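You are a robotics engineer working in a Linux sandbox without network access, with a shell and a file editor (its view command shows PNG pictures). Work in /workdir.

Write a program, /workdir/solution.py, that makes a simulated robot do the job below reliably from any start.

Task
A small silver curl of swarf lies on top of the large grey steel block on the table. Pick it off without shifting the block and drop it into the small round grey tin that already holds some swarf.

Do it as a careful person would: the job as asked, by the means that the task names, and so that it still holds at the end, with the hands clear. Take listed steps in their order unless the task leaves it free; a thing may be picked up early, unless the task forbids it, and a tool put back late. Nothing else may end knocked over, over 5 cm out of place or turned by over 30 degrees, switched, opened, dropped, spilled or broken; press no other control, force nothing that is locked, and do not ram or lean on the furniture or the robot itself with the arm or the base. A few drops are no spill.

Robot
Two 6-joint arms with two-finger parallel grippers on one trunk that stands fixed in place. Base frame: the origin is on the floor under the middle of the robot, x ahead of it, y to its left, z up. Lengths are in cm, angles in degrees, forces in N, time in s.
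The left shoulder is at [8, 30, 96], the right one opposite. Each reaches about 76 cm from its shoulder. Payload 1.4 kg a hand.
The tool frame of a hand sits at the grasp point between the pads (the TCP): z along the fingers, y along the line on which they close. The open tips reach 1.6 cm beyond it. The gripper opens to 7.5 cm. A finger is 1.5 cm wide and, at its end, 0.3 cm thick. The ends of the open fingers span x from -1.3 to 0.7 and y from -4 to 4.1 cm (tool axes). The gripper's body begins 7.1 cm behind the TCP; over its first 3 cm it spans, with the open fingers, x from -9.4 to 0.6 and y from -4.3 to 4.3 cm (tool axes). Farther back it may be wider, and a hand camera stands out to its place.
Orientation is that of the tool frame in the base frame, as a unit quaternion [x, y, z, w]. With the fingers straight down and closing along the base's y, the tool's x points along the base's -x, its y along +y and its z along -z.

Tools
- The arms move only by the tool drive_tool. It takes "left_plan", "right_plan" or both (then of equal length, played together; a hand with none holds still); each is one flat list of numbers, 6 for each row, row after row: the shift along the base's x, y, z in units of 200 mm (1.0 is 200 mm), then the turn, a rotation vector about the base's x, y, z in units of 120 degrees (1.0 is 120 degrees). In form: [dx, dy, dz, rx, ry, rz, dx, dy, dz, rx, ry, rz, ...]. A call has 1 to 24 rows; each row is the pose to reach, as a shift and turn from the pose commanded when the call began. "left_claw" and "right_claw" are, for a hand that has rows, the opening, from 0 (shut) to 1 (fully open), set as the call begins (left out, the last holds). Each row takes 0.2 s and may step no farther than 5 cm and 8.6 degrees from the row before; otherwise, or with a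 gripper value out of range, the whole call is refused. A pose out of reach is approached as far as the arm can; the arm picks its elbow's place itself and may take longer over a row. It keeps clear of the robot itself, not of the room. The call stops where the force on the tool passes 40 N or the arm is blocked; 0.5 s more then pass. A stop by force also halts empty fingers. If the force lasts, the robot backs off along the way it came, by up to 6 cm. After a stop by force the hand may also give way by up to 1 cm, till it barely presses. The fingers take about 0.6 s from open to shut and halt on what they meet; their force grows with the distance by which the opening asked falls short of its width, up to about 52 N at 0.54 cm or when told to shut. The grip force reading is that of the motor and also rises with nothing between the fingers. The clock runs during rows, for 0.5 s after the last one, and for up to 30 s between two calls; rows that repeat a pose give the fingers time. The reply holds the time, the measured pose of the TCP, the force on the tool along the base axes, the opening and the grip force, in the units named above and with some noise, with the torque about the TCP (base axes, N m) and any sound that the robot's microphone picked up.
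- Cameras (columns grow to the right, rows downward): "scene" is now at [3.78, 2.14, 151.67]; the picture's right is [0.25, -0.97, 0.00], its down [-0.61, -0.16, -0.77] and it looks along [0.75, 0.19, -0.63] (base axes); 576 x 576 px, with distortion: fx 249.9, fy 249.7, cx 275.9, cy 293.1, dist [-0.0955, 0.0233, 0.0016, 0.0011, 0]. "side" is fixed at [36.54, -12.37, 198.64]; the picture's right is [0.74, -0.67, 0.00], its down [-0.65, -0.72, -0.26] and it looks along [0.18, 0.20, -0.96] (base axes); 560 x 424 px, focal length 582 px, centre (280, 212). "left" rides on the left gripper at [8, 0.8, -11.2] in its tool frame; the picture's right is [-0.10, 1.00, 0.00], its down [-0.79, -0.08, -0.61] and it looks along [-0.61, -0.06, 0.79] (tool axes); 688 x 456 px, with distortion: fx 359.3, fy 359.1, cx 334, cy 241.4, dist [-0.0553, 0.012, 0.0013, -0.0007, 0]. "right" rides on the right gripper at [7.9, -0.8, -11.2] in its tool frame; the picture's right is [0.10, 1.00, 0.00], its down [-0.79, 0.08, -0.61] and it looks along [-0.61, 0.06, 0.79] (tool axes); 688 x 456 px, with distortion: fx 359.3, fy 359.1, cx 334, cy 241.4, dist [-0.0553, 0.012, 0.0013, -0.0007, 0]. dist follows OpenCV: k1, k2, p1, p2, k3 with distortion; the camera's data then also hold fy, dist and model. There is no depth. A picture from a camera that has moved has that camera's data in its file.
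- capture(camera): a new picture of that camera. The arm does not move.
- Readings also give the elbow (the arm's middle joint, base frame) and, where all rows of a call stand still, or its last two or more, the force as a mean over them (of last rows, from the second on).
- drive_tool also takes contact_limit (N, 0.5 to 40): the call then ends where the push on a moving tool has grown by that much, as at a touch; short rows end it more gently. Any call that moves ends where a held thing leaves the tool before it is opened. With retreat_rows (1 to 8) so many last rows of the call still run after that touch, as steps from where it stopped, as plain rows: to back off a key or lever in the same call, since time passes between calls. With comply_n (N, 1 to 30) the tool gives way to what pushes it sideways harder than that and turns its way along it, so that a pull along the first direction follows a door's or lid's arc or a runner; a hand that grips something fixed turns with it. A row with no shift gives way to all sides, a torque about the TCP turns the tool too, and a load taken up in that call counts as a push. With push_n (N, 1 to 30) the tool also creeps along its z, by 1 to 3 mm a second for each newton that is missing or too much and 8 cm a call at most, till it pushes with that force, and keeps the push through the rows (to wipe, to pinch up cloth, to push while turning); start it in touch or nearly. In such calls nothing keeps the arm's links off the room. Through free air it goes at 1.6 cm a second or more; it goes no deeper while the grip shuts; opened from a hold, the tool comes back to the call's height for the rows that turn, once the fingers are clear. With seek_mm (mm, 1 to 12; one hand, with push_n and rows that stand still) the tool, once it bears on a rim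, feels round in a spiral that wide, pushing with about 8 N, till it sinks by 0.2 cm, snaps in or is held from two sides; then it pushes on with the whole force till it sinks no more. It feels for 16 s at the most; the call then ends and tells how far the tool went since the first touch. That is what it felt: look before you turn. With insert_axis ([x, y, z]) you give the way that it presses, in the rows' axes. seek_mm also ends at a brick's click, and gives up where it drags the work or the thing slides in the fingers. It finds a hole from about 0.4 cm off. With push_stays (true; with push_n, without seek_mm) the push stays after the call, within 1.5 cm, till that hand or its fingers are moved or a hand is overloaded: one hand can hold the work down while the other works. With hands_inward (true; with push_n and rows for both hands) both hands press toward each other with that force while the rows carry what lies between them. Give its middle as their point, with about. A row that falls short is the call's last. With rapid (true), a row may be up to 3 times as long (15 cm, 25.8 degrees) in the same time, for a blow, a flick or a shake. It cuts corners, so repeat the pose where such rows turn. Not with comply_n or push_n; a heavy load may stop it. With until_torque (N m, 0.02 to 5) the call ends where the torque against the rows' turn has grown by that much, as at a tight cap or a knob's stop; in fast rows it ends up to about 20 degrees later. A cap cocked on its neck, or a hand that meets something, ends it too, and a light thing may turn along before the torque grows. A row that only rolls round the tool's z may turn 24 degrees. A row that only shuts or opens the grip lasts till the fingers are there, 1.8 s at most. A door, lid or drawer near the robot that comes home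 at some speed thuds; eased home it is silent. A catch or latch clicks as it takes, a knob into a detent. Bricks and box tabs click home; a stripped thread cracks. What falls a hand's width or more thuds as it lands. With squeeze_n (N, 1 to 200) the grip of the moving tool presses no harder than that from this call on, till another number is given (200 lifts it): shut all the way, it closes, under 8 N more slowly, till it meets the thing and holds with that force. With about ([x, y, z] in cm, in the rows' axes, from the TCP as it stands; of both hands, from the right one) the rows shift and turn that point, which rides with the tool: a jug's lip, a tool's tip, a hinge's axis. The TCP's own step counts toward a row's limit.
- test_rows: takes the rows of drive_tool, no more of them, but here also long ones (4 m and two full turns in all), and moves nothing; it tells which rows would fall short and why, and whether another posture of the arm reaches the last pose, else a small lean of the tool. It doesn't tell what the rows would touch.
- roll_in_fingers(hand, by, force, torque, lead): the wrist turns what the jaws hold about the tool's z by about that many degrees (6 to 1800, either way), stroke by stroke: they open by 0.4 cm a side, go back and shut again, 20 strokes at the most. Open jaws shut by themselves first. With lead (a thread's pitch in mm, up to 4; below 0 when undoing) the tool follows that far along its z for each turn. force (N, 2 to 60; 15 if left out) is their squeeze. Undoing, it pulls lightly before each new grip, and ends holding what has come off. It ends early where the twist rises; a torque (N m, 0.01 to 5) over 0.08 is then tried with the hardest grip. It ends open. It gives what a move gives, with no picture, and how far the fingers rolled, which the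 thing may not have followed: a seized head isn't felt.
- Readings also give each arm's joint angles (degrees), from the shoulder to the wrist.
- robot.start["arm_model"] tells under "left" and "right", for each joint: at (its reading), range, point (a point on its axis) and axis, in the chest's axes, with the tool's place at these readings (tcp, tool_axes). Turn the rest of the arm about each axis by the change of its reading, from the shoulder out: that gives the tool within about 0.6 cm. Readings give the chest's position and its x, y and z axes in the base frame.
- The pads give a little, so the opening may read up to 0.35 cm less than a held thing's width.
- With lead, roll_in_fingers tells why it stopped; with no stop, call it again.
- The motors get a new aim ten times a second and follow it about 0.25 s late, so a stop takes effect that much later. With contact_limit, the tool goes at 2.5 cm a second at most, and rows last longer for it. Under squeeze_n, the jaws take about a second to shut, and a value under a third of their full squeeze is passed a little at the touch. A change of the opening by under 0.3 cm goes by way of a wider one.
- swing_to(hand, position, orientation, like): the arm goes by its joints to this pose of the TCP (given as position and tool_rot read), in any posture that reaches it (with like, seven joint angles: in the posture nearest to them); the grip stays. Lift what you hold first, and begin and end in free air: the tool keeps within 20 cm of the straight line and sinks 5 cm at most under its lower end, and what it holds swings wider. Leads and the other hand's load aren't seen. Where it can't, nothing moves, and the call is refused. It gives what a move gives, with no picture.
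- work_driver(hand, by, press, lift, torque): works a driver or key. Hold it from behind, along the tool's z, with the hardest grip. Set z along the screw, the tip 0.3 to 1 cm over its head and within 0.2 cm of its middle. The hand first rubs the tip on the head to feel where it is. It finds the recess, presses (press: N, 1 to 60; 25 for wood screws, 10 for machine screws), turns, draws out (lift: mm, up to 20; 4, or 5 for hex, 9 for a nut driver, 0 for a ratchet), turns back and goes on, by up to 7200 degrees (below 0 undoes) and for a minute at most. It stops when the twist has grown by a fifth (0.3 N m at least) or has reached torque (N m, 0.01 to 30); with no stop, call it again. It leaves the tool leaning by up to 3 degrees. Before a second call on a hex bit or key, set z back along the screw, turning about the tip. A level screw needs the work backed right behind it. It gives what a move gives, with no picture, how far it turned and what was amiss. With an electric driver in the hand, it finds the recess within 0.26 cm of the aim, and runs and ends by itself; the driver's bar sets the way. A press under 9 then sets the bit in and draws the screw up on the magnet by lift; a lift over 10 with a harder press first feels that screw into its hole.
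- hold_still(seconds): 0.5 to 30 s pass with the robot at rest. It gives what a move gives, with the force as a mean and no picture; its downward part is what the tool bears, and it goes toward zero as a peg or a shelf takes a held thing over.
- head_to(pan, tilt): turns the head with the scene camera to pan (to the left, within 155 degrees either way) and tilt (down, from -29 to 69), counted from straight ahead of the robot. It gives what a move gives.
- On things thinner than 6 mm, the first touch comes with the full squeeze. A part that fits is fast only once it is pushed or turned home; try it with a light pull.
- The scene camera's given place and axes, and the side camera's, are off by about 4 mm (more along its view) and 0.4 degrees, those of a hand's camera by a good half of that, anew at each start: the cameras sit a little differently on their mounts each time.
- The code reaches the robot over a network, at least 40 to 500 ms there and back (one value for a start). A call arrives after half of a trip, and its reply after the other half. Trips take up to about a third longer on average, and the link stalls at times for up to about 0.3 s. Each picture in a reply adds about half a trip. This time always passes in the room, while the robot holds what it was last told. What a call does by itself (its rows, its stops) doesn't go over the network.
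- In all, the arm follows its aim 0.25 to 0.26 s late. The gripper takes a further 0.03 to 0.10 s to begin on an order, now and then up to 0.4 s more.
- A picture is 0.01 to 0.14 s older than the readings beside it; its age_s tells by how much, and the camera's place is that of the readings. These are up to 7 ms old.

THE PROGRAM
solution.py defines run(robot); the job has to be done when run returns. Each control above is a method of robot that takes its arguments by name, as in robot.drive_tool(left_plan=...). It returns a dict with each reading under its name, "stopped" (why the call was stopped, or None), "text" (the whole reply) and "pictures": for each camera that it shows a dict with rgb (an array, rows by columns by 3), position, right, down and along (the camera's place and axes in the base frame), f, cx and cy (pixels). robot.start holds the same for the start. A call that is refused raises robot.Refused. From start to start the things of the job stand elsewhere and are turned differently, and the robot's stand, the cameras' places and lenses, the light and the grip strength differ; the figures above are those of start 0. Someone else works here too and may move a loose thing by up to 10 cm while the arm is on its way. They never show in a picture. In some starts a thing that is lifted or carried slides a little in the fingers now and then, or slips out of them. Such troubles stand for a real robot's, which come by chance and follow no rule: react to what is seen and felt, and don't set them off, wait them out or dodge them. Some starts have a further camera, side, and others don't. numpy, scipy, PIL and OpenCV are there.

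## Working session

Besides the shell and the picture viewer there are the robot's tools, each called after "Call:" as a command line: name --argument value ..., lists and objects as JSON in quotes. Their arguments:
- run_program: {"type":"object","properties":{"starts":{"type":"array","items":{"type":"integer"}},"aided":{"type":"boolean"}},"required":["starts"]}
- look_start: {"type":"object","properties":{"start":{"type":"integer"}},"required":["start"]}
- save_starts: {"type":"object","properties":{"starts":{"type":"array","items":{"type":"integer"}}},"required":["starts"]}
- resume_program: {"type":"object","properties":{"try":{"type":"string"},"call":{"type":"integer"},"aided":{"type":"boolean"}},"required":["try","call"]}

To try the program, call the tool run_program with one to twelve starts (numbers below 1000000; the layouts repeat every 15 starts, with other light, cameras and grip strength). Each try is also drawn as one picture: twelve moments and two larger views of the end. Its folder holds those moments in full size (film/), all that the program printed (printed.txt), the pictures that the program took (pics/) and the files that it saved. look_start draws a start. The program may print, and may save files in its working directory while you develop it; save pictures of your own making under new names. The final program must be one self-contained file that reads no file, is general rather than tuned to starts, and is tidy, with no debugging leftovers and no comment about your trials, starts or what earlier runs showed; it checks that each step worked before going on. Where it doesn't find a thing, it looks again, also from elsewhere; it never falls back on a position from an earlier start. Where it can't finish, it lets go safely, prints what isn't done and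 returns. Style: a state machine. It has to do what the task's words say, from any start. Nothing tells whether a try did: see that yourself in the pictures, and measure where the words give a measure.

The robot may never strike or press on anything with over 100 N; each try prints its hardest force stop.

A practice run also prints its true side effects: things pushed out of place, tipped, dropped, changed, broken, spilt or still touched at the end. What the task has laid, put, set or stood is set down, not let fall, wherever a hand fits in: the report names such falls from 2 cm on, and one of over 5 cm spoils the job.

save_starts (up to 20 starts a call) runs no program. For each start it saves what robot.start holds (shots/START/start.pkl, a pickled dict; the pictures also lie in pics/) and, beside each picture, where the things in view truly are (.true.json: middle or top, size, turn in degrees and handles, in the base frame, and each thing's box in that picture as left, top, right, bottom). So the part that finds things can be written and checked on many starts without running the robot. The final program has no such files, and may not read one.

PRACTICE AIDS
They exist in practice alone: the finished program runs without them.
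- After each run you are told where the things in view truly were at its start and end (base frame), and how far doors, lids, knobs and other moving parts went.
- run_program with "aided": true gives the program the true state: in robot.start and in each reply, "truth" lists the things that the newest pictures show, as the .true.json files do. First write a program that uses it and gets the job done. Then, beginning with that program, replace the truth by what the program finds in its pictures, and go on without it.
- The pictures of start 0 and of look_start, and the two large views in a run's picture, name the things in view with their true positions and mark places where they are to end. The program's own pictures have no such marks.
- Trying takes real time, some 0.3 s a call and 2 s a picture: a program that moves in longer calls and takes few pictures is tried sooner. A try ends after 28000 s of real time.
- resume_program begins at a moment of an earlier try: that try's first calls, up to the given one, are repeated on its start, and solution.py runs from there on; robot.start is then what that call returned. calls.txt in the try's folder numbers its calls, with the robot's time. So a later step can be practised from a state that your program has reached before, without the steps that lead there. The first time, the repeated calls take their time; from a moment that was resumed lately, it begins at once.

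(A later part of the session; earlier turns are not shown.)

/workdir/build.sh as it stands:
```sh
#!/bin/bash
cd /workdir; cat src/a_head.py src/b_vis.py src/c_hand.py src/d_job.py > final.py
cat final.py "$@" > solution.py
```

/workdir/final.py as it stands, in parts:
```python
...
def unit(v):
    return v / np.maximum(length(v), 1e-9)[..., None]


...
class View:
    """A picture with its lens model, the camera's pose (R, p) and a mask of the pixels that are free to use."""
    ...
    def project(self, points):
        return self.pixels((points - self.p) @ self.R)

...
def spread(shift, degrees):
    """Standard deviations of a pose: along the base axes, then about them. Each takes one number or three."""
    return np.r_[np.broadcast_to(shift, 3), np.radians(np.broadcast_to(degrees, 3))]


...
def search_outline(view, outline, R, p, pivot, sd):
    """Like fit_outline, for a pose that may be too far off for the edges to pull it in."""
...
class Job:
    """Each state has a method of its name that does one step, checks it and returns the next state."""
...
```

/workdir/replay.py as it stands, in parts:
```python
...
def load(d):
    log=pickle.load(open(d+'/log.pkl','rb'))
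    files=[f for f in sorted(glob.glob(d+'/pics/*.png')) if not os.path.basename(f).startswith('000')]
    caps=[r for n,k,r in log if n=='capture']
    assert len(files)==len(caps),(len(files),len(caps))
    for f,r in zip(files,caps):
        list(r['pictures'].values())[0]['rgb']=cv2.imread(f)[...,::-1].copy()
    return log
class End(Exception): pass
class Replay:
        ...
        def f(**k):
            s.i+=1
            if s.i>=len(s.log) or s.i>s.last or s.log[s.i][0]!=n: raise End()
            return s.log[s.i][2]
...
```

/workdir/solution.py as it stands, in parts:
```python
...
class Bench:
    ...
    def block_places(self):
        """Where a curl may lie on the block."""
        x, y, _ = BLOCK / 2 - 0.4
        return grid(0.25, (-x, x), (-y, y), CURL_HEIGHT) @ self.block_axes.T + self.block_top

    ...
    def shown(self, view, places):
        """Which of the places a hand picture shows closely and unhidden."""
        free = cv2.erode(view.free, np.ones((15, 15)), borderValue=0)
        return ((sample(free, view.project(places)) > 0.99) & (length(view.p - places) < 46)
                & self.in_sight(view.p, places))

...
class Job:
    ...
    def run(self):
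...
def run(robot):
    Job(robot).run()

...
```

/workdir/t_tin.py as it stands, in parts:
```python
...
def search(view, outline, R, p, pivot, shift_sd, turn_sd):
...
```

```bash
cd /workdir && cat trace.py && echo ------- && cat st_slip.py && echo ------- && cat st_f.py && echo ------ && cat brief.py && echo ----- && cat rec.py && ls runs | tail -30
```

```text
import pickle, contextlib, time, sys
class Logged:
    def __init__(s,r): s.r=r; s.start=r.start; s.log=[('start',{},r.start)]; s.Refused=r.Refused; s.n=0
    def __getattr__(s,n):
        def f(**kw):
            rep=getattr(s.r,n)(**kw); s.log.append((n,kw,rep))
            for l in rep['text'].split('\n'):
                if ':' not in l or not l.startswith(('left_','right_','clock','chest','head pan')):
                    if not l.startswith(('left joints','right joints','taken')): print('   !!',len(s.log)-1,l[:200])
            return rep
        return f
_L=[None]
def _wrap(owner,name,after):
    f=getattr(owner,name) if owner else globals()[name]
    def g(*a,**k):
        t=time.process_time(); r=f(*a,**k); after(a,k,r,time.process_time()-t); return r
    setattr(owner,name,g) if owner else globals().__setitem__(name,g)
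def _n(): return len(_L[0].log)-1
for _s in State:
    if hasattr(Job,_s.name.lower()):
        _wrap(Job,_s.name.lower(),lambda a,k,r,t,_s=_s:print('==',_n(),_s.name,'->',r.name,a[0].hand.side,'curl',a[0].curl,a[0].curl_yaw,'az',a[0].azimuth and round(a[0].azimuth),'pitch',a[0].pitch,'tin',a[0].bench.tin_rim,'w',a[0].hand.width,'cpu %.1f'%t))
_wrap(None,'search_outline',lambda a,k,r,t:print('   search',_n(),a[1].__name__,'%.2f'%r[2],r[1]-(a[3] if len(a)>3 else k['p']),np.degrees(turn_of(r[0]))))
_wrap(Job,'sight_block',lambda a,k,r,t:print('   blockfix',_n(),a[0].hand.shift_error,np.degrees(turn_of(a[0].hand.turn_error))))
_M=[]
_wrap(None,'match_curl',lambda a,k,r,t:_M.append(r))
def _fc(a,k,r,t):
    M=sorted(_M,key=lambda m:-m[0]); _M.clear()
    if M: print('   curl',_n(),'%.2f'%M[0][0],M[0][1],M[0][2],'next',['%.2f'%m[0] for m in M if length(m[1]-M[0][1])>2.5][:1])
    else: print('   curl: no places')
_wrap(None,'find_curl',_fc)
_wrap(None,'find_tin',lambda a,k,r,t:print('   find_tin',_n(),r))
_wrap(None,'find_block',lambda a,k,r,t:print('   find_block',_n(),r and r[1]))
_wrap(Job,'bring',lambda a,k,r,t:print('   bring',_n(),a[1],'miss',a[0].hand.pinch_place()-a[1],'w',a[0].hand.width))
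_wrap(Job,'aligned',lambda a,k,r,t:print('   aligned',r,a[0].hand.pinch_place()-a[0].curl))
_wrap(Hand,'calibrate',lambda a,k,r,t:print('   calib',a[0].side,r,a[0].mount[1]-a[0].given_mount[1]))
_wrap(Hand,'touch_down',lambda a,k,r,t:print('   touch',_n(),r,a[0].pinch_place()))
_wrap(Bench,'route',lambda a,k,r,t:print('   route',_n(),len(r),'up %.0f down %.0f'%(a[1].joints()[1]-r[0][1],r[-1][1]-r[-2][1]),r[-1].round()))
_run=run
def run(robot):
    np.set_printoptions(precision=2,suppress=True,linewidth=200)
    L=_L[0]=Logged(robot)
    try:
        with open('out.txt','w') as f, contextlib.redirect_stdout(f): _run(L)
    finally:
        print(''.join(l for l in open('out.txt') if l.startswith(('Setback','Done','Not')))[:600])
        for n,k,r in L.log:
            if n!='start':
                for p in r.get('pictures',{}).values(): p['rgb']=None
        pickle.dump(L.log,open('log.pkl','wb'))
-------

_travel=Job.travel; _done=[]
def _slip_travel(self,goal,step=3.5):
    if self.holding and not _done:
        _done.append(1); f=FRACTION
        st=self.bench.route(self.hand,goal); P=self.hand.path([self.hand.joints(),*st],step)
        if f>0: self.hand.follow(list(P[2:max(4,int(f*len(P))):2]),step)
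        print('STAGED slip at',self.hand.pinch_place()); self.hand.grip(4.0); self.hand.grip(0)
        self.move([self.hand.joints()],step)
    _travel(self,goal,step)
Job.travel=_slip_travel
-------
_r0=run
def run(robot):
    global FRACTION
    FRACTION=[0,0.3,0.5,0.65,0.8][int(robot.start['pictures']['scene']['rgb'].sum())%5]
    _r0(robot)
------
import sys,re
for d in sys.argv[1:]:
    t=open(d+'/out.txt').read(); print('##',d, re.findall(r'APPROACH -> GRASP.*?(az \S+ pitch \d+)',t))
    print('  search',' | '.join('%s %s'%(a[0],b) for a,b in re.findall(r'search \d+ (\w+) (\S+)',t)),' curl',re.findall(r"curl \d+ (\S+) .*next \['(.*?)'",t))
    print('  err',*[re.sub(r'\s+',' ',x) for x in re.findall(r'blockfix \d+ (\[.*?\])',t)])
    print('  miss',*[re.sub(r'\s+',' ',x) for x in re.findall(r'miss (\[.*?\])',t)])
    print('  al',*[re.sub(r'\s+',' ',x) for x in re.findall(r'aligned \w+ (\[.*?\])',t)][1:], *re.findall(r'(?:Setback|!!).*',t))
-----
import sys,re
for d in sys.argv[1:]:
    t=open(d+'/out.txt').read(); t=t[t.find('STAGED'):]; o=[]
    for l in t.split('\n'):
        l=re.sub(r'\s+',' ',l.strip())
        if m:=re.match(r'curl (\d+) (\S+) \[ ?(\S+) (\S+) .*?\] (\S+)',l): o.append('c%s:%s(%.1f,%.1f,%s)'%(m[1],m[2],float(m[3]),float(m[4]),m[5][:-2]))
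        elif m:=re.match(r'== \d+ \w+ -> (\w+) (\w).*az (\S+) pitch (\S+)',l): o.append('>'+m[1]+' '+m[2]+(' az%s p%s'%(m[3],m[4]) if m[1]=='GRASP' else ''))
        elif m:=re.match(r'search \d+ (\w)\w+ (\S+)',l): o.append(m[1]+m[2])
        elif l.startswith(('STAGED','Setback','touch','aligned','!!')): o.append(l)
    print('##',d,' '.join(o))
010_start39
010_start40
010_start41
010_start42
010_start43
010_start44
011_start33
012_start33
013_start32
013_start33
013_start34
013_start37
014_start32
014_start33
014_start34
014_start37
015_start45
015_start46
015_start50
015_start53
016_start45
016_start46
016_start50
016_start53
017_start46
017_start47
017_start51
017_start53
017_start57
017_start59
```

```bash
cd /workdir && cat > st_a.py <<'EOF'

# staged: first head picture finds nothing; tin belief is 8 cm off at the first carry; curl belief 4 cm off at first grasp
_c=Counter()
_ft=find_tin
def find_tin(view):
    _c['tin']+=1; r=_ft(view)
    if _c['tin']<=2: print('STAGED tin not seen'); return None
    if _c['carry'] and not _c['shifted'] and r is not None:
        _c['shifted']=1; print('STAGED tin belief shifted'); return r+np.array([-4,-6.5,0])
    return r
_carry=Job.carry
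def _c2(self): _c['carry']+=1; return _carry(self)
Job.carry=_c2
_appr=Job.approach
def _a2(self):
    if not _c['appr']:
        _c['appr']=1; d=self.bench.block_top-self.curl; d[2]=0; self.curl=self.curl+5*unit(d); print('STAGED curl belief shifted')
    return _appr(self)
Job.approach=_a2
EOF
./build.sh trace.py st_a.py
```

```text
(no output)
```

Call:
run_program --starts '[60,61,64]'

```text
start 60: the program ran to its end; ended at 161 s after 77 calls; force stops 0; side effects: none; picture: runs/018_start60/film.png
truly, at the start (base frame, cm): swarf tin middle [56.4, -4.9, 92.5], turned -163.0 degrees; paint brush middle [68.0, -41.0, 90.8], turned -82.0 degrees; large grey steel block middle [66.2, 15.0, 98.3], turned -90.0 degrees
truly, at the end (base frame, cm): swarf tin middle [56.4, -4.9, 92.5], turned -162.0 degrees; paint brush middle [68.0, -41.0, 90.8], turned -82.0 degrees; blue shop rag middle [72.2, 51.8, 90.1], its own corners [[60.6, 62.7, 90.1], [61.2, 40.9, 90.1], [83.2, 41.4, 90.1], [82.6, 63.2, 90.1]], 100% lying open
truly, parts that move: front vice jaw slides from -12 (shut) to 22 (open) mm: 0.4 at the start, 0.4 to 0.4 on the way, 0.4 at the end; red plate lock lever turns from 0 (shut) to 60 (open) degrees: 0 at the start, 0 to 0 on the way, 0 at the end; brass vice spindle turns from -3960 (shut) to 2160 (open) degrees: -65 at the start, -65 to -65 on the way, -65 at the end; back vice jaw slides from -12 (shut) to 22 (open) mm: 0.4 at the start, 0.4 to 0.4 on the way, 0.4 at the end
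Setback: the fingers did not get hold of the curl.
Setback: the hand camera does not show the tin where it was.
Done: the curl is in the tin.

start 61: the program ran to its end; ended at 185 s after 85 calls; force stops 0; side effects: none; picture: runs/018_start61/film.png
truly, at the start (base frame, cm): swarf curl middle [54.4, 14.0, 107.1], turned -90.0 degrees; swarf tin middle [50.5, -8.0, 92.5], turned 20.0 degrees; swarf curl middle [51.2, -9.9, 90.9], turned 11.0 degrees; large grey steel block middle [56.1, 20.0, 98.3], turned -90.0 degrees; swarf curl middle [51.0, -8.5, 90.9], turned 17.0 degrees; swarf curl middle [50.3, -7.3, 90.9], turned 23.0 degrees; swarf curl middle [50.1, -6.0, 90.9], turned 29.0 degrees; red T-handle vice wrench middle [66.0, -5.1, 91.2], turned -85.0 degrees; paint brush middle [73.0, -36.0, 90.8], turned -82.0 degrees
truly, at the end (base frame, cm): swarf curl middle [50.5, -8.0, 92.0], turned -129.0 degrees; swarf tin middle [50.5, -8.0, 92.5], turned 20.0 degrees; large grey steel block middle [56.1, 20.0, 98.3], turned -90.0 degrees; swarf curl middle [51.2, -9.9, 90.9], turned 11.0 degrees
Setback: the fingers did not get hold of the curl.
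Setback: the hand camera does not show the tin where it was.
Done: the curl is in the tin.

start 64: the program ran to its end; ended at 261 s after 113 calls; force stops 0; side effects: none; picture: runs/018_start64/film.png
truly, at the start (base frame, cm): swarf curl middle [58.3, 3.7, 107.1], turned -90.0 degrees; swarf tin middle [52.6, -21.4, 92.5], turned -133.0 degrees; swarf curl middle [51.1, -20.0, 90.9], turned -142.0 degrees; swarf curl middle [51.9, -21.2, 90.9], turned -136.0 degrees; swarf curl middle [53.1, -21.9, 90.9], turned -130.0 degrees; swarf curl middle [53.9, -23.0, 90.9], turned -124.0 degrees; large grey steel block middle [60.0, 9.7, 98.3], turned -90.0 degrees; red T-handle vice wrench middle [69.9, -15.4, 91.2], turned -85.0 degrees; paint brush middle [68.0, -41.0, 90.8], turned -82.0 degrees
truly, at the end (base frame, cm): swarf curl middle [52.7, -21.4, 92.0], turned -78.0 degrees; swarf tin middle [52.6, -21.4, 92.5], turned -133.0 degrees; swarf curl middle [51.9, -21.2, 90.9], turned -136.0 degrees; swarf curl middle [53.9, -23.0, 90.9], turned -124.0 degrees; swarf curl middle [51.1, -20.0, 90.9], turned -142.0 degrees; swarf curl middle [53.1, -21.9, 90.9], turned -130.0 degrees; paint brush middle [68.0, -41.0, 90.8], turned -82.0 degrees
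truly, parts that move: red plate lock lever turns from 0 (shut) to 60 (open) degrees: 0 at the start, 0 to 0 on the way, 0 at the end; front vice jaw slides from -12 (shut) to 22 (open) mm: 0.4 at the start, 0.4 to 0.4 on the way, 0.4 at the end
Setback: the fingers did not get hold of the curl.
Setback: the tin is out of this hand's reach.
Setback: the hand camera does not show the tin where it was.
Done: the curl is in the tin.
```

```bash
cd /workdir && for s in 60 64; do echo "#### $s"; grep -v -E "route|blockfix|calib" runs/018_start$s/out.txt | cut -c1-190; done
```

```text
#### 60
== 4 PREPARE -> LOCATE left curl None None az None pitch None tin None w 7.5 cpu 0.7
   find_block 5 [ 66.35  15.36 106.6 ]
   find_tin 5 [56.62 -4.82 95.  ]
STAGED tin not seen
   find_tin 7 [56.65 -5.01 95.  ]
STAGED tin not seen
   find_tin 9 [56.62 -4.8  95.  ]
== 9 LOCATE -> SEARCH_BLOCK left curl None None az None pitch None tin [56.62 -4.8  95.  ] w 7.5 cpu 2.9
   search 13 block_outline 0.97 [-0.08 -0.74  1.43] [-2.83 -1.62  0.66]
   curl 13 0.83 [ 64.7    9.19 107.15] 3.0 next ['0.33']
== 13 SEARCH_BLOCK -> APPROACH left curl [ 64.7    9.19 107.15] 3.0 az None pitch None tin [56.62 -4.8  95.  ] w 0.04 cpu 4.9
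STAGED curl belief shifted
   search 17 block_outline 0.99 [ 0.17 -0.39 -0.08] [-1.32 -0.83  0.27]
== 17 APPROACH -> GRASP left curl [ 65.99  14.02 107.15] 3.0 az 3 pitch 24 tin [56.62 -4.8  95.  ] w 4.54 cpu 0.9
   bring 19 [ 65.99  14.02 110.65] miss [ 0.07 -0.05 -0.04] w 4.54
   search 20 block_outline 0.99 [ 0.04  0.36 -0.01] [ 0.1  -0.12  0.39]
   aligned False [ 0.01 -0.4   3.56]
   bring 22 [ 65.99  14.02 108.55] miss [-0.01  0.03 -0.25] w 4.54
   search 23 block_outline 0.98 [-0.03 -0.04  0.13] [ 0.1  -0.14  0.15]
   aligned False [-0.02  0.    1.08]
   bring 25 [ 65.99  14.02 106.85] miss [0.08 0.06 0.3 ] w 4.54
   search 26 block_outline 0.97 [-0.02  0.    0.03] [ 0.06 -0.13  0.2 ]
   aligned True [0.06 0.05 0.06]
   bring 29 [ 66.1   14.15 110.09] miss [-0.03 -0.03 -0.12] w 0.0
Setback: the fingers did not get hold of the curl.
   find_block 32 [ 66.14  15.27 106.6 ]
   find_tin 32 [56.6 -4.8 95. ]
== 32 LOCATE -> SEARCH_BLOCK left curl [ 65.99  14.02 107.15] 3.0 az 3 pitch 24 tin [56.6 -4.8 95. ] w 0.0 cpu 1.9
   search 35 block_outline 0.90 [ 0.13 -1.09  0.91] [-3.95 -2.69  1.18]
   curl 35 0.50 [ 64.62   9.33 107.15] 3.0 next ['0.35']
== 35 SEARCH_BLOCK -> APPROACH left curl [ 64.62   9.33 107.15] 3.0 az 3 pitch 24 tin [56.6 -4.8 95. ] w 0.0 cpu 4.4
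   search 39 block_outline 1.00 [ 0.2  -0.03  0.38] [-0.41 -0.1   1.49]
== 39 APPROACH -> GRASP left curl [ 64.62   9.33 107.15] 3.0 az 3 pitch 26 tin [56.6 -4.8 95. ] w 4.58 cpu 0.8
   bring 41 [ 64.62   9.33 110.65] miss [ 0.02  0.01 -0.03] w 4.58
   search 42 block_outline 1.00 [0.06 0.25 0.06] [-0.1  -0.09  1.45]
   aligned False [-0.1  -0.26  3.47]
   bring 44 [ 64.62   9.33 108.55] miss [ 0.08 -0.04 -0.34] w 4.58
   search 45 block_outline 0.96 [-0.   -0.02  0.16] [-0.02 -0.08  1.37]
   aligned False [ 0.03 -0.01  1.  ]
   bring 47 [ 64.62   9.33 106.85] miss [0.07 0.07 0.25] w 4.58
   search 48 block_outline 0.98 [-0.   -0.02  0.02] [ 0.03 -0.08  1.34]
   aligned True [0.01 0.1  0.03]
   bring 51 [ 64.68   9.44 110.08] miss [ 0.03 -0.   -0.21] w 2.33
== 51 GRASP -> CARRY left curl [ 64.62   9.33 107.15] 3.0 az 3 pitch 26 tin [56.6 -4.8 95. ] w 2.33 cpu 1.8
   find_tin 52 [56.59 -4.8  95.  ]
STAGED tin belief shifted
   search 55 tin_outline 0.50 [ 0.18 -1.2   4.21] [-1.85 -1.33 -0.01]
Setback: the hand camera does not show the tin where it was.
   find_block 58 [ 66.18  15.29 106.6 ]
   find_tin 58 [56.61 -4.81 95.  ]
== 58 LOCATE -> CARRY left curl [ 64.62   9.33 107.15] 3.0 az -42 pitch 42 tin [56.61 -4.81 95.  ] w 2.33 cpu 1.9
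   find_tin 59 [56.6  -4.79 95.  ]
   search 63 tin_outline 0.88 [-0.67 -0.53 -0.01] [ 1.64  1.5  -0.01]
== 63 CARRY -> RELEASE left curl [ 64.62   9.33 107.15] 3.0 az -34 pitch 44 tin [55.93 -5.32 95.  ] w 2.33 cpu 1.3
   bring 65 [56.42 -5.66 97.5 ] miss [-0.02  0.03 -0.69] w 2.33
   search 66 tin_outline 0.89 [0.01 0.09 0.16] [-0.14  1.77 -0.  ]
   bring 68 [56.43 -5.57 93.61] miss [ 0.03 -0.01 -0.14] w 2.33
   bring 71 [56.45 -5.57 98.46] miss [ 0.    0.02 -0.07] w 3.31
== 71 RELEASE -> CHECK left curl [ 64.62   9.33 107.15] 3.0 az -34 pitch 44 tin [55.94 -5.23 95.  ] w 3.31 cpu 0.4
   search 75 tin_outline 0.95 [-0.32  0.55 -0.16] [-0.27  1.84  0.06]
   curl 75 0.38 [68.59 -5.02 90.55] -81.0 next ['0.37']
== 75 CHECK -> DONE left curl [ 64.62   9.33 107.15] 3.0 az -34 pitch 44 tin [55.61 -4.68 95.  ] w 0.09 cpu 2.1
Done: the curl is in the tin.
#### 64
== 4 PREPARE -> LOCATE left curl None None az None pitch None tin None w 7.49 cpu 0.7
   find_block 5 [ 61.07  10.07 106.6 ]
   find_tin 5 [ 53.1  -21.42  95.  ]
STAGED tin not seen
   find_tin 7 [ 53.08 -21.27  95.  ]
STAGED tin not seen
   find_tin 9 [ 53.13 -21.32  95.  ]
== 9 LOCATE -> SEARCH_BLOCK left curl None None az None pitch None tin [ 53.13 -21.32  95.  ] w 7.49 cpu 2.6
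   search 13 block_outline 0.87 [-0.3  -0.28 -0.54] [ 2.22 -1.26 -0.55]
   curl 13 0.78 [ 59.52   3.89 107.15] 3.0 next ['0.38']
== 13 SEARCH_BLOCK -> APPROACH left curl [ 59.52   3.89 107.15] 3.0 az None pitch None tin [ 53.13 -21.32  95.  ] w 0.0 cpu 5.0
STAGED curl belief shifted
   search 17 block_outline 1.00 [-0.24  0.61  0.44] [0.76 1.14 1.17]
== 17 APPROACH -> GRASP left curl [ 60.73   8.74 107.15] 3.0 az 3 pitch 32 tin [ 53.13 -21.32  95.  ] w 4.54 cpu 1.9
   bring 19 [ 60.73   8.74 110.65] miss [ 0.    0.   -0.19] w 4.54
   search 20 block_outline 0.91 [-0.07  0.16 -0.01] [0.05 0.14 0.7 ]
   aligned False [-0.01 -0.15  3.41]
   bring 22 [ 60.73   8.74 108.55] miss [ 0.04  0.01 -0.27] w 4.54
   search 23 block_outline 1.00 [ 0.03 -0.01  0.08] [-0.12  0.19  0.86]
   aligned False [-0.04  0.01  1.14]
   bring 25 [ 60.73   8.74 106.85] miss [ 0.1  -0.03  0.26] w 4.54
   search 26 block_outline 1.00 [ 0.   -0.02  0.  ] [-0.05  0.11  0.85]
   aligned True [ 0.02 -0.01  0.03]
   bring 29 [ 60.91   8.76 110.1 ] miss [-0.01  0.04 -0.09] w 0.0
Setback: the fingers did not get hold of the curl.
   find_block 32 [ 61.07  10.11 106.6 ]
   find_tin 32 [ 53.15 -21.31  95.  ]
== 32 LOCATE -> SEARCH_BLOCK left curl [ 60.73   8.74 107.15] 3.0 az 3 pitch 32 tin [ 53.15 -21.31  95.  ] w 0.0 cpu 1.4
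   search 35 block_outline 0.93 [-0.43 -0.34 -0.61] [ 1.85 -1.64 -1.06]
   curl 35 0.69 [ 59.48   3.88 107.15] 3.0 next ['0.36']
== 35 SEARCH_BLOCK -> APPROACH left curl [ 59.48   3.88 107.15] 3.0 az 3 pitch 32 tin [ 53.15 -21.31  95.  ] w 0.0 cpu 5.6
   search 39 block_outline 1.00 [-0.16  0.73  0.51] [1.03 0.96 1.27]
== 39 APPROACH -> GRASP left curl [ 59.48   3.88 107.15] 3.0 az 3 pitch 28 tin [ 53.15 -21.31  95.  ] w 4.54 cpu 1.4
   bring 41 [ 59.48   3.88 110.65] miss [ 0.03 -0.01 -0.19] w 4.54
   search 42 block_outline 1.00 [0.04 0.15 0.13] [-0.14 -0.03  0.65]
   aligned False [-0.07 -0.17  3.28]
   bring 44 [ 59.48   3.88 108.55] miss [ 0.05  0.08 -0.14] w 4.54
   search 45 block_outline 1.00 [-0.   -0.02  0.09] [-0.08 -0.03  0.6 ]
   aligned False [0.   0.08 1.26]
   bring 47 [ 59.48   3.88 106.85] miss [ 0.13 -0.04  0.2 ] w 4.54
   search 48 block_outline 0.99 [-0.02 -0.1   0.01] [ 0.06 -0.02  0.59]
   aligned True [0.09 0.08 0.01]
   bring 51 [ 59.52   3.95 110.09] miss [ 0.   -0.   -0.27] w 2.34
== 51 GRASP -> CARRY left curl [ 59.48   3.88 107.15] 3.0 az 3 pitch 28 tin [ 53.15 -21.31  95.  ] w 2.34 cpu 1.9
   find_tin 52 [ 53.16 -21.32  95.  ]
STAGED tin belief shifted
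Setback: the tin is out of this hand's reach.
== 52 CARRY -> PUT_BACK left curl [ 59.48   3.88 107.15] 3.0 az 3 pitch 28 tin [ 49.16 -27.82  95.  ] w 2.34 cpu 1.7
   bring 56 [ 59.48   3.88 108.65] miss [ 0.01 -0.04 -0.19] w 2.34
   touch 62 True [ 59.61   3.7  107.14]
   bring 65 [ 59.43   3.84 110.08] miss [ 0.    0.   -0.25] w 3.35
== 65 PUT_BACK -> SEARCH_BLOCK left curl [ 59.48   3.88 107.15] 3.0 az 3 pitch 26 tin [ 49.16 -27.82  95.  ] w 3.35 cpu 0.3
   search 71 block_outline 0.98 [-1.67 -0.15  1.55] [ 2.13 -2.49  0.93]
   curl 71 0.65 [ 59.51   3.84 107.15] 3.0 next ['0.29']
== 71 SEARCH_BLOCK -> APPROACH right curl [ 59.51   3.84 107.15] 3.0 az 3 pitch 26 tin [ 49.16 -27.82  95.  ] w 0.04 cpu 7.0
   search 75 block_outline 0.99 [ 0.51  0.66 -0.59] [1.15 1.12 0.61]
== 75 APPROACH -> GRASP right curl [ 59.51   3.84 107.15] 3.0 az 3 pitch 22 tin [ 49.16 -27.82  95.  ] w 4.57 cpu 0.9
   bring 77 [ 59.51   3.84 110.65] miss [ 0.09 -0.02 -0.08] w 4.57
   search 78 block_outline 1.00 [-0.03 -0.31  0.15] [-0.34  0.02  0.63]
   aligned False [0.12 0.28 3.17]
   bring 80 [ 59.51   3.84 108.55] miss [-0.    0.04 -0.27] w 4.57
   search 81 block_outline 0.98 [-0.   -0.03  0.07] [-0.   -0.01  0.58]
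   aligned False [0.   0.03 0.98]
   bring 83 [ 59.51   3.84 106.85] miss [0.1  0.05 0.41] w 4.57
   search 84 block_outline 0.98 [ 0.01  0.05 -0.03] [-0.1  -0.01  0.56]
   aligned True [0.11 0.01 0.08]
   bring 87 [ 59.61   3.75 110.27] miss [ 0.03  0.05 -0.22] w 2.3
== 87 GRASP -> CARRY right curl [ 59.51   3.84 107.15] 3.0 az 3 pitch 22 tin [ 49.16 -27.82  95.  ] w 2.3 cpu 1.9
   find_tin 88 None
   search 91 tin_outline 0.36 [2.64 3.57 1.69] [ 0.08 -0.38  0.03]
Setback: the hand camera does not show the tin where it was.
   find_block 94 [ 61.1   10.12 106.6 ]
   find_tin 94 [ 53.17 -21.32  95.  ]
== 94 LOCATE -> CARRY right curl [ 59.51   3.84 107.15] 3.0 az 3 pitch 60 tin [ 53.17 -21.32  95.  ] w 2.3 cpu 1.9
   find_tin 95 [ 53.13 -21.3   95.  ]
   search 99 tin_outline 0.95 [ 1.08  0.06 -0.63] [-0.23 -1.31  0.  ]
== 99 CARRY -> RELEASE right curl [ 59.51   3.84 107.15] 3.0 az 10 pitch 60 tin [ 54.21 -21.24  95.  ] w 2.3 cpu 1.2
   bring 101 [ 54.8  -21.13  97.5 ] miss [-0.11  0.06 -0.1 ] w 2.3
   search 102 tin_outline 0.92 [-0.06 -0.03  0.03] [-1.22 -0.95 -0.  ]
   bring 104 [ 54.74 -21.16  93.  ] miss [-0.04  0.04 -0.37] w 2.3
   bring 107 [ 54.7  -21.16  97.62] miss [-0.01 -0.06  0.17] w 3.31
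== 107 RELEASE -> CHECK right curl [ 59.51   3.84 107.15] 3.0 az 10 pitch 60 tin [ 54.15 -21.27  95.  ] w 3.31 cpu 0.5
   search 111 tin_outline 0.85 [ 0.17 -0.11  0.23] [-1.27 -0.88 -0.  ]
   curl 111 0.37 [ 64.99 -10.79  90.55] -87.0 next ['0.32']
== 111 CHECK -> DONE right curl [ 59.51   3.84 107.15] 3.0 az 10 pitch 60 tin [ 54.32 -21.38  95.  ] w 0.0 cpu 1.7
Done: the curl is in the tin.
```

View /workdir/runs/018_start60/film.png

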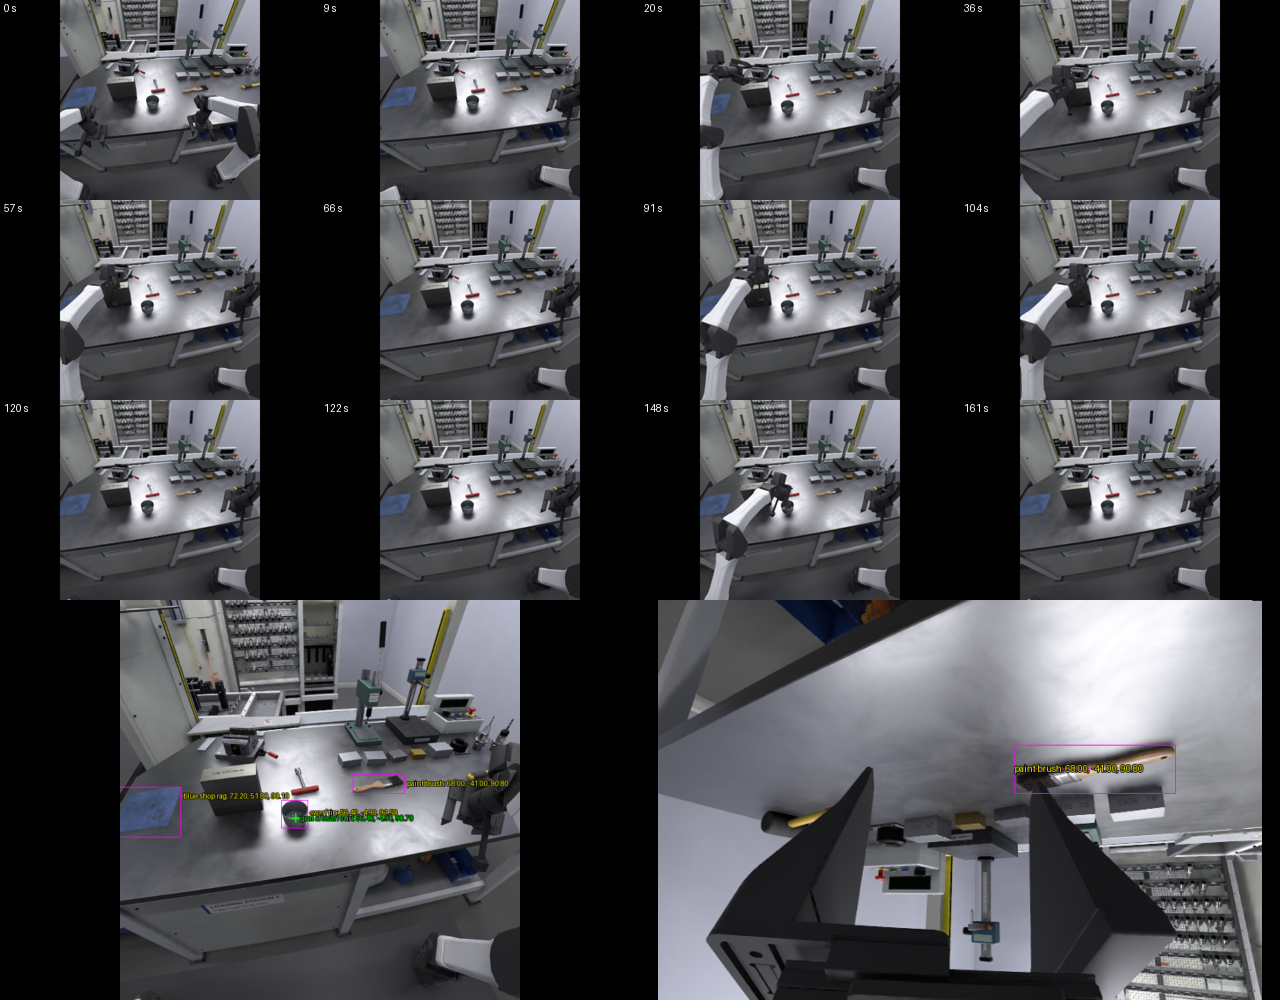

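```bash
cd /workdir && ls runs/018_start60/pics runs/018_start60 && cat mont.py && cat held.py
```

```text
runs/018_start60:
calls.txt
film
film.png
log.pkl
out.txt
pics
printed.txt
solution.py

runs/018_start60/pics:
000_left.json
000_left.png
000_right.json
000_right.png
000_scene.json
000_scene.png
000_side.json
000_side.png
006_scene.json
006_scene.png
008_scene.json
008_scene.png
010_scene.json
010_scene.png
016_left.json
016_left.png
021_left.json
021_left.png
025_left.json
025_left.png
029_left.json
029_left.png
032_left.json
032_left.png
040_scene.json
040_scene.png
044_left.json
044_left.png
049_left.json
049_left.png
053_left.json
053_left.png
057_left.json
057_left.png
060_left.json
060_left.png
065_scene.json
065_scene.png
069_left.json
069_left.png
073_scene.json
073_scene.png
074_scene.json
074_scene.png
079_left.json
079_left.png
082_left.json
082_left.png
093_left.json
093_left.png
import cv2,numpy as np,sys,os
def mont(files,out,cols=3,w=None):
    ims=[]
    for f in files:
        im=cv2.imread(f) if isinstance(f,str) else f
        if w: im=cv2.resize(im,(w,int(round(im.shape[0]*w/im.shape[1]))),interpolation=cv2.INTER_AREA if w<im.shape[1] else cv2.INTER_CUBIC)
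        if isinstance(f,str): cv2.putText(im,f.split('/')[-3][:14]+' '+os.path.basename(f)[:-4],(5,16),0,0.5,(0,255,255),1)
        ims.append(im)
    H=max(i.shape[0] for i in ims); W=max(i.shape[1] for i in ims)
    rows=(len(ims)+cols-1)//cols; o=np.zeros((rows*H,cols*W,3),np.uint8)
    for k,i in enumerate(ims): o[k//cols*H:k//cols*H+i.shape[0],k%cols*W:k%cols*W+i.shape[1]]=i
    cv2.imwrite(out,o)
if __name__=='__main__': mont(sys.argv[4:],sys.argv[1],int(sys.argv[2]),int(sys.argv[3]) or None)
"""held.py out.png runs...: crop of the held curl in the first picture after the grasp, with the planned pinch point"""
from replay import *
ims=[]
for d in sys.argv[2:]:
    log=load(d); G=program(d); rb=Replay(log); J=G['Job'](rb)
    def stop(view,*a,J=J):
        R,p=J.hand.pose(); uv=view.project(p+(J.hand.pinch+np.array([[0,0,0],[0,-1.15,0],[0,1.15,0],[0,0,.5],[0,0,-.5]]))@R.T)
        img=list(log[rb.i][2]['pictures'].values())[0]['rgb'][...,::-1]; c=uv[0].astype(int)
        crop=cv2.resize(np.clip(img[c[1]-40:c[1]+40,c[0]-50:c[0]+50]**.8*3.2,0,255).astype(np.uint8),None,fx=3,fy=3,interpolation=cv2.INTER_CUBIC)
        for u,v in (uv-c+[50.33,40.33])*3: cv2.circle(crop,(int(u),int(v)),2,(0,0,255),-1)
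        cv2.putText(crop,d.split('start')[1],(3,15),0,.5,(0,255,255),1); ims.append(crop); raise End()
    J.sight_tin=stop
    try:
        with contextlib.redirect_stdout(io.StringIO()): J.run()
    except End: pass
n=4
while len(ims)%n: ims.append(0*ims[0])
cv2.imwrite(sys.argv[1],np.vstack([np.hstack(ims[i:i+n]) for i in range(0,len(ims),n)]))
```

```bash
cd /workdir && cat > intin.py <<'EOF'
"""intin.py out.png runs...: for each run, the tin before (first hand picture over it) and after (last hand picture), enlarged"""
import sys,glob,json,re,cv2,numpy as np
import importlib.util
spec=importlib.util.spec_from_file_location('F','/workdir/final.py'); F=importlib.util.module_from_spec(spec); spec.loader.exec_module(F)
def view(png):
    d=json.load(open(png[:-4]+'.json')); d=dict(d); d['rgb']=cv2.imread(png)[...,::-1]; return d
def crop(png,rim,size=260):
    d=view(png); 
    if 'f' not in d: print(d.keys())
    V=F.View(d); R,seen,share=F.search_outline(V,F.tin_outline,np.eye(3),rim,V.p,F.spread(1.5,1.5))
    a=np.linspace(0,6.28,30); P=V.project(seen+4.6*np.c_[np.cos(a),np.sin(a),0*a]); c=(P.min(0)+P.max(0))/2; h=(P.max(0)-P.min(0)).max()/2*1.05
    im=cv2.getRectSubPix(np.ascontiguousarray(d['rgb'][...,::-1]),(int(2*h),int(2*h)),tuple(c))
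    im=cv2.resize(im,(size,size),interpolation=cv2.INTER_CUBIC).astype(float); im=255*np.clip(im/np.percentile(im,99),0,1)**0.7
    return im.astype(np.uint8)
ims=[]
for d in sys.argv[2:]:
    hand=sorted(p for p in glob.glob(d+'/pics/*.png') if re.search('left|right',p) and '/000_' not in p)
    scene=sorted(glob.glob(d+'/pics/*_scene.png'))[1]
    rim=F.find_tin(F.View(view(scene)))
    row=[crop(hand[k],rim) for k in (-3,-1)]
    im=np.hstack(row); cv2.putText(im,d.split('start')[1]+' before',(3,15),0,.5,(0,255,255),1); cv2.putText(im,'after',(265,15),0,.5,(0,255,255),1); ims.append(im)
n=3
while len(ims)%n: ims.append(0*ims[0])
cv2.imwrite(sys.argv[1],np.vstack([np.hstack(ims[i:i+n]) for i in range(0,len(ims),n)]))
EOF
cat runs/018_start60/pics/093_left.json | head -c 600; echo; python3 intin.py view/intin.png runs/018_start6*
```

```text
{"position": [36.97, -7.27, 118.36], "right": [-0.2676, 0.5931, -0.7594], "down": [0.4357, 0.7774, 0.4537], "along": [0.8593, -0.2095, -0.4665], "f": 359.3, "cx": 334.0, "cy": 241.4, "fy": 359.1, "dist": [-0.0553, 0.012, 0.0013, -0.0007, 0], "model": "radial", "age_s": 0.047}
```

View /workdir/view/intin.png

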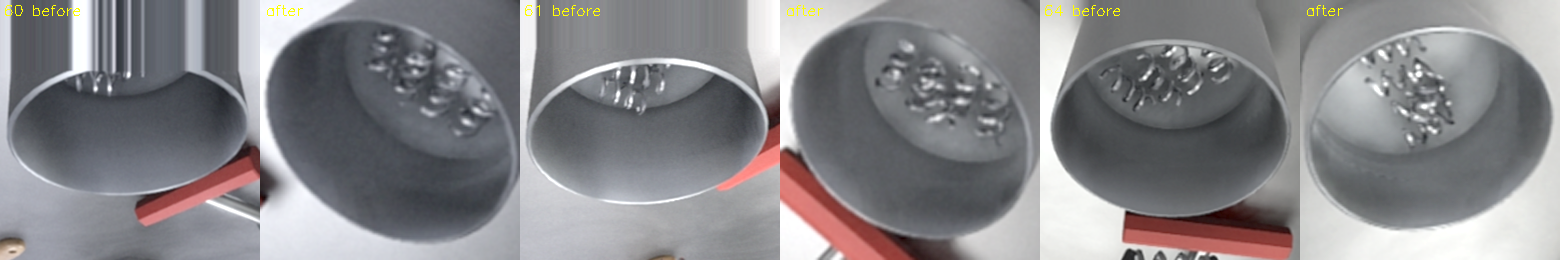

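```bash
cd /workdir && cat replay.py && cat showcurl.py && ls -d runs/01[4-8]* | tr '\n' ' '
```

```text
"""replay.py RUN out.png call... : replays a logged try with its own solution.py and draws the block/tin fits"""
import sys,pickle,glob,os,io,contextlib,numpy as np,cv2
def load(d):
    log=pickle.load(open(d+'/log.pkl','rb'))
    files=[f for f in sorted(glob.glob(d+'/pics/*.png')) if not os.path.basename(f).startswith('000')]
    caps=[r for n,k,r in log if n=='capture']
    assert len(files)==len(caps),(len(files),len(caps))
    for f,r in zip(files,caps):
        list(r['pictures'].values())[0]['rgb']=cv2.imread(f)[...,::-1].copy()
    return log
class End(Exception): pass
class Replay:
    class Refused(Exception): pass
    def __init__(s,log,last=1e9): s.log=log; s.i=0; s.start=log[0][2]; s.last=last
    def __getattr__(s,n):
        def f(**k):
            s.i+=1
            if s.i>=len(s.log) or s.i>s.last or s.log[s.i][0]!=n: raise End()
            return s.log[s.i][2]
        return f
def program(d):
    t=open(d+'/solution.py').read(); src=t.split('\nimport pickle')[0]+t.split("open('log.pkl','wb'))")[1]; G={}; exec(src,G); return G
def draw(G,img,view,outline,R,p,col,n=60):
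    pts,_,seen=outline((view.p-p)@R,n)
    for u,v in view.project(pts[seen]@R.T+p):
        if abs(u)<2000 and abs(v)<2000: cv2.circle(img,(int(u*16),int(v*16)),20,col,-1,cv2.LINE_AA,4)
if __name__=='__main__':
    d,out,calls=sys.argv[1],sys.argv[2],list(map(int,sys.argv[3:]))
    log=load(d); G=program(d); rb=Replay(log,max(calls)); ims={}
    def hook(name,col):
        f=G[name]
        def g(view,outline,*a,**k):
            r=f(view,outline,*a,**k)
            if rb.i in calls and sys._getframe(1).f_code.co_name.startswith('sight'):
                img=ims.setdefault(rb.i,np.clip(list(log[rb.i][2]['pictures'].values())[0]['rgb'][...,::-1]**0.8*3.2,0,255).astype(np.uint8).copy())
                draw(G,img,view,outline,r[0],r[1],col); cv2.putText(img,'%d %.2f'%(rb.i,r[2]),(5,20+20*(name[0]=='s')),0,.6,col,2)
            return r
        G[name]=g
    hook('fit_outline',(0,0,255)); hook('search_outline',(0,255,0))
    try: G['run'](rb)
    except End: pass
    I=[ims[k] for k in sorted(ims)]
    if len(I)%2: I.append(0*I[0])
    cv2.imwrite(out,np.vstack([np.hstack(I[i:i+2]) for i in range(0,len(I),2)]))
"""showcurl.py out.png run:call ... : marks the best curl match in these pictures"""
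from replay import *
ims=[]
for a in sys.argv[2:]:
    d,c=a.split(':'); c=int(c); log=load(d); G=program(d); rb=Replay(log,c); f=G['find_curl']
    def g(view,places,count,least,f=f):
        r=f(view,places,count,0)
        if rb.i==c:
            img=np.clip(list(log[c][2]['pictures'].values())[0]['rgb'][...,::-1]**.8*3.2,0,255).astype(np.uint8).copy()
            for u,v in view.project(places[::7]): img[int(v),int(u)]=(0,255,0)
            if r: cv2.circle(img,tuple(view.project(r[0]).astype(int).tolist()),24,(0,0,255),1)
            ims.append(img)
        return f(view,places,count,least)
    G['find_curl']=g
    try:
        with contextlib.redirect_stdout(io.StringIO()): G['run'](rb)
    except End: pass
if len(ims)%2: ims.append(0*ims[0])
cv2.imwrite(sys.argv[1],np.vstack([np.hstack(ims[i:i+2]) for i in range(0,len(ims),2)]))
runs/014_start32 runs/014_start33 runs/014_start34 runs/014_start37 runs/015_start45 runs/015_start46 runs/015_start50 runs/015_start53 runs/016_start45 runs/016_start46 runs/016_start50 runs/016_start53 runs/017_start46 runs/017_start47 runs/017_start51 runs/017_start53 runs/017_start57 runs/017_start59 runs/018_start60 runs/018_start61 runs/018_start64 
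```

```bash
cd /workdir && cat > t_still.py <<'EOF'
"""score of the curl in the approach pictures, at its place and at the best other place of the block"""
from replay import *
from multiprocessing import Pool
def one(d):
    log=load(d); t=open(d+'/solution.py').read(); G={}; exec(t.split('\nimport pickle')[0] if '018' not in d else t.split('\nimport pickle')[0],G)
    rb=Replay(log); J=G['Job'](rb); out=[]; sb=J.sight_block; ims=[]
    def hook(view,sd):
        sb(view,sd)
        if J.curl is None: return
        B=J.bench; P=B.block_places(); P=P[B.shown(view,P)] if hasattr(B,'shown') else P
        scale=view.f[0]/((J.curl-view.p)@view.R[:,2]); W=G['wire_maps'](view,scale)
        s,m,y=G['match_curl'](view,W,J.curl.copy())
        dd=B.block_top-J.curl; dd[2]=0; other=[G['match_curl'](view,W,J.curl+k*G['unit'](dd))[0] for k in (4,7)]
        out.append('%.2f(%+.1f %+.1f %+.0f | %.2f)'%(s,*(m-J.curl)[:2],y-J.curl_yaw,max(other)))
        c=view.project(J.curl); img=list(log[rb.i][2]['pictures'].values())[0]['rgb'][...,::-1]
        ims.append(cv2.resize(np.clip(cv2.getRectSubPix(np.ascontiguousarray(img),(110,70),tuple(c))**.8*3.2,0,255).astype(np.uint8),None,fx=1.7,fy=1.7))
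        if len(out)==4: raise End()
    J.sight_block=hook
    try:
        with contextlib.redirect_stdout(io.StringIO()): J.run()
    except End: pass
    while len(ims)<4: ims.append(0*ims[0])
    return d+' p%s '%J.pitch+'  '.join(out),np.hstack(ims)
if __name__=='__main__':
    with Pool(6) as p: R=p.map(one,sys.argv[1:])
    for r in R: print(r[0])
    I=[r[1] for r in R]
    if len(I)%2: I.append(0*I[0])
    cv2.imwrite('view/still.png',np.vstack([np.hstack(I[i:i+2]) for i in range(0,len(I),2)]))
EOF
nproc; python3 t_still.py runs/014* runs/015* runs/017*
```

```text
2
runs/014_start32 p18 0.32(+16128.3 -2225.0 -18 | 0.38)  0.24(+22.1 -1.9 -51 | 0.37)  0.31(+0.3 +0.3 -3 | 0.25)  0.38(+0.1 +0.3 -3 | 0.24)
runs/014_start33 p20 0.29(+149.1 -15.1 -39 | 0.27)  0.29(+32.7 +0.2 +3 | 0.33)  0.24(-0.5 +1.3 -30 | 0.23)  0.33(-0.1 +0.2 -3 | 0.24)
runs/014_start34 p28 0.21(+1.1 -1.6 -3 | 0.27)  0.42(-0.7 +0.3 +3 | 0.22)  0.25(+14.7 +0.7 +33 | 0.30)  0.24(-2.7 +1.3 +30 | 0.26)
runs/014_start37 p14 0.26(-2.6 +0.7 +21 | 0.25)  0.28(-3.5 +1.3 +21 | 0.25)  0.39(-0.1 +0.2 +0 | 0.22)  0.46(-0.2 +0.2 +0 | 0.20)
runs/015_start45 p22 0.27(+5.1 -0.8 -21 | 0.26)  0.26(+4.5 +0.9 +12 | 0.27)  0.27(-0.4 +0.1 +0 | 0.25)  0.31(-0.1 +0.2 -3 | 0.22)
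runs/015_start46 p42 0.56(-0.3 +0.1 -3 | 0.16)  0.58(-0.0 -0.2 -3 | 0.26)  0.52(-0.3 +0.1 -3 | 0.31)  0.38(-0.5 +0.1 -3 | 0.28)
runs/015_start50 p40 0.62(+0.0 +0.1 +3 | 0.17)  0.66(-0.2 -0.1 +3 | 0.20)  0.54(-0.3 +0.2 +3 | 0.25)  0.38(-0.8 +0.2 +3 | 0.20)
runs/015_start53 p40 0.61(+0.0 +0.0 +0 | 0.15)  0.60(-0.1 -0.2 +3 | 0.23)  0.53(-0.3 +0.1 +3 | 0.24)  0.37(-1.0 +0.2 +3 | 0.20)
runs/017_start46 p42 0.61(+0.0 +0.0 -3 | 0.16)  0.63(-0.1 -0.3 +0 | 0.22)  0.56(-0.3 +0.1 +0 | 0.27)  0.42(-0.7 +0.1 +0 | 0.24)
runs/017_start47 p18 0.34(+5792.5 -703.7 -21 | 0.39)  0.24(+19.0 -1.9 +30 | 0.35)  0.28(-1.0 +0.5 -18 | 0.25)  0.36(-0.2 +0.5 -6 | 0.25)
runs/017_start51 p34 0.36(-0.7 +0.2 -3 | 0.21)  0.46(-0.3 +0.1 -3 | 0.36)  0.25(-1.5 -0.9 +21 | 0.31)  0.35(-2.2 -0.1 -9 | 0.24)
runs/017_start53 p40 0.59(+0.0 +0.0 +0 | 0.18)  0.60(-0.1 -0.2 +3 | 0.25)  0.54(-0.1 +0.1 +0 | 0.24)  0.35(-0.8 +0.2 +0 | 0.18)
runs/017_start57 p42 0.66(+0.0 +0.1 -3 | 0.17)  0.62(-0.1 +0.1 -3 | 0.33)  0.56(-0.3 +0.1 +0 | 0.28)  0.47(-0.7 +0.1 +0 | 0.30)
runs/017_start59 p44 0.58(+0.0 +0.0 +3 | 0.17)  0.65(-0.2 +0.2 +3 | 0.28)  0.65(-0.1 +0.1 +3 | 0.19)  0.58(-0.3 +0.2 +3 | 0.20)
```

```bash
cd /workdir && python3 rec.py runs/017*
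```

```text
## runs/017_start46 STAGED slip at [ 53.48 -1.6 108.07] !! 29 heard: thud Setback: the curl slipped out of the fingers. >SEARCH_BENCH l c40:0.62(52.0,-1.6,-27) t0.80 c43:0.71(52.2,-1.7,-30) >APPROACH r Setback: no hand can take the curl from where it lies to the tin. >FAILED r
## runs/017_start47 STAGED slip at [ 55.46 -11.51 103.94] !! 30 heard: thud Setback: the curl slipped out of the fingers. >SEARCH_BENCH l c41:0.26(51.1,-4.3,33) c44:0.37(73.9,-11.3,6) c47:0.52(42.1,-6.7,51) t0.83 c50:0.71(42.2,-6.8,48) >APPROACH r >GRASP r az48 p72 c54:0.47(41.5,-6.2,54) c57:0.51(41.3,-6.3,54) touch 63 True [41.27 -6.14 90.96] c64:0.53(41.1,-6.6,54) aligned False [ 0.15 0.47 -0.12] c67:0.52(41.4,-6.7,57) touch 76 True [41.47 -6.71 90.45] c77:0.51(41.2,-6.8,54) aligned True [ 0.24 0.05 -0.09] >CARRY r t0.94 >RELEASE r t0.85 >CHECK r t0.88 c96:0.34(57.2,-15.1,15) >DONE r
## runs/017_start51 STAGED slip at [ 64.2 16.21 110.08] Setback: the curl slipped out of the fingers. >SEARCH_BLOCK l b0.93 c37:0.64(64.3,16.4,3) >APPROACH l b1.00 >GRASP l az3 p34 b0.93 aligned False [ 0.07 -0.43 3.28] b0.99 aligned False [-0.04 -0.19 1.05] b0.99 aligned True [0.11 0.05 0.04] >CARRY l t0.87 >RELEASE l t0.87 >CHECK l t0.87 c69:0.40(62.0,12.4,3) >DONE l
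## runs/017_start53 STAGED slip at [ 44. -4.85 106.59] !! 29 heard: thud Setback: the curl slipped out of the fingers. >SEARCH_BENCH l c40:0.42(54.5,-5.8,-93) t0.26 c43:0.37(55.7,-5.7,-93) t0.77 c47:0.33(54.2,-4.9,-81) c50:0.35(53.3,-5.9,-81) c55:0.45(35.1,12.2,-12) t0.90 c58:0.47(35.7,12.3,-9) t0.58 c62:0.49(35.7,12.4,-12) >APPROACH l >GRASP l az-12 p74 c66:0.36(36.1,13.1,-12) c69:0.33(36.0,12.7,-9) Setback: the fingers did not get hold of the curl. >SEARCH_BENCH l c78:0.58(35.3,12.4,-9) t0.92 c81:0.46(35.6,12.2,-9) t0.51 c85:0.46(35.7,12.2,-12) c88:0.38(35.7,12.6,-9) c92:0.41(68.9,-8.8,27) c99:0.40(36.3,10.8,-6) c105:0.38(59.8,0.5,66) c109:0.44(60.0,42.0,-15) t0.00 c113:0.32(63.9,40.3,-90) t0.00 c117:0.25(61.4,40.5,45) c121:0.49(66.0,37.0,-90) t0.00 c125:0.26(69.8,40.4,-96) t0.00 c128:0.21(65.7,41.6,18) c133:0.32(61.0,-10.1,24) c137:0.43(47.9,6.5,-6) t0.98 c140:0.33(48.3,10.3,0) t0.98 c143:0.30(48.0,6.3,63) c148:0.34(53.2,23.7,81) c152:0.43(68.8,-9.5,30) t0.00 c155:0.31(69.3,-9.0,33) t0.00 c158:0.31(69.3,-9.1,27) c161:0.41(65.1,5.1,-90) Setback: the curl was found neither on the block nor on the bench. >FAILED l
## runs/017_start57 STAGED slip at [ 49.86 11.76 113.08] Setback: the curl slipped out of the fingers. >SEARCH_BLOCK l b0.96 c39:0.40(50.2,12.4,0) b0.96 c42:0.55(50.3,12.0,-3) >APPROACH l b0.96 >GRASP l az-3 p44 b0.94 aligned False [0.05 0.11 3.09] b0.90 aligned False [-0.03 -0.01 1.35] b0.90 aligned True [0.03 0. 0.01] >CARRY l t0.91 >RELEASE l t0.83 >CHECK l t0.94 c74:0.32(55.1,0.1,-72) >DONE l
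## runs/017_start59 STAGED slip at [ 45.6 -15.03 102.73] Setback: the curl slipped out of the fingers. >SEARCH_BENCH l c41:0.75(57.0,0.7,15) t0.00 c44:0.73(56.8,0.6,15) >APPROACH r Setback: no hand can take the curl from where it lies to the tin. >FAILED r
```

```bash
cd /workdir && ./build.sh trace.py && python3 -c "print([(n, n%15) for n in [100005,200011,300002,400008,500014,600005,700016,800012,900008,123459,654325,987656]])"
```

```text
[(100005, 0), (200011, 1), (300002, 2), (400008, 3), (500014, 4), (600005, 5), (700016, 11), (800012, 2), (900008, 8), (123459, 9), (654325, 10), (987656, 11)]
```

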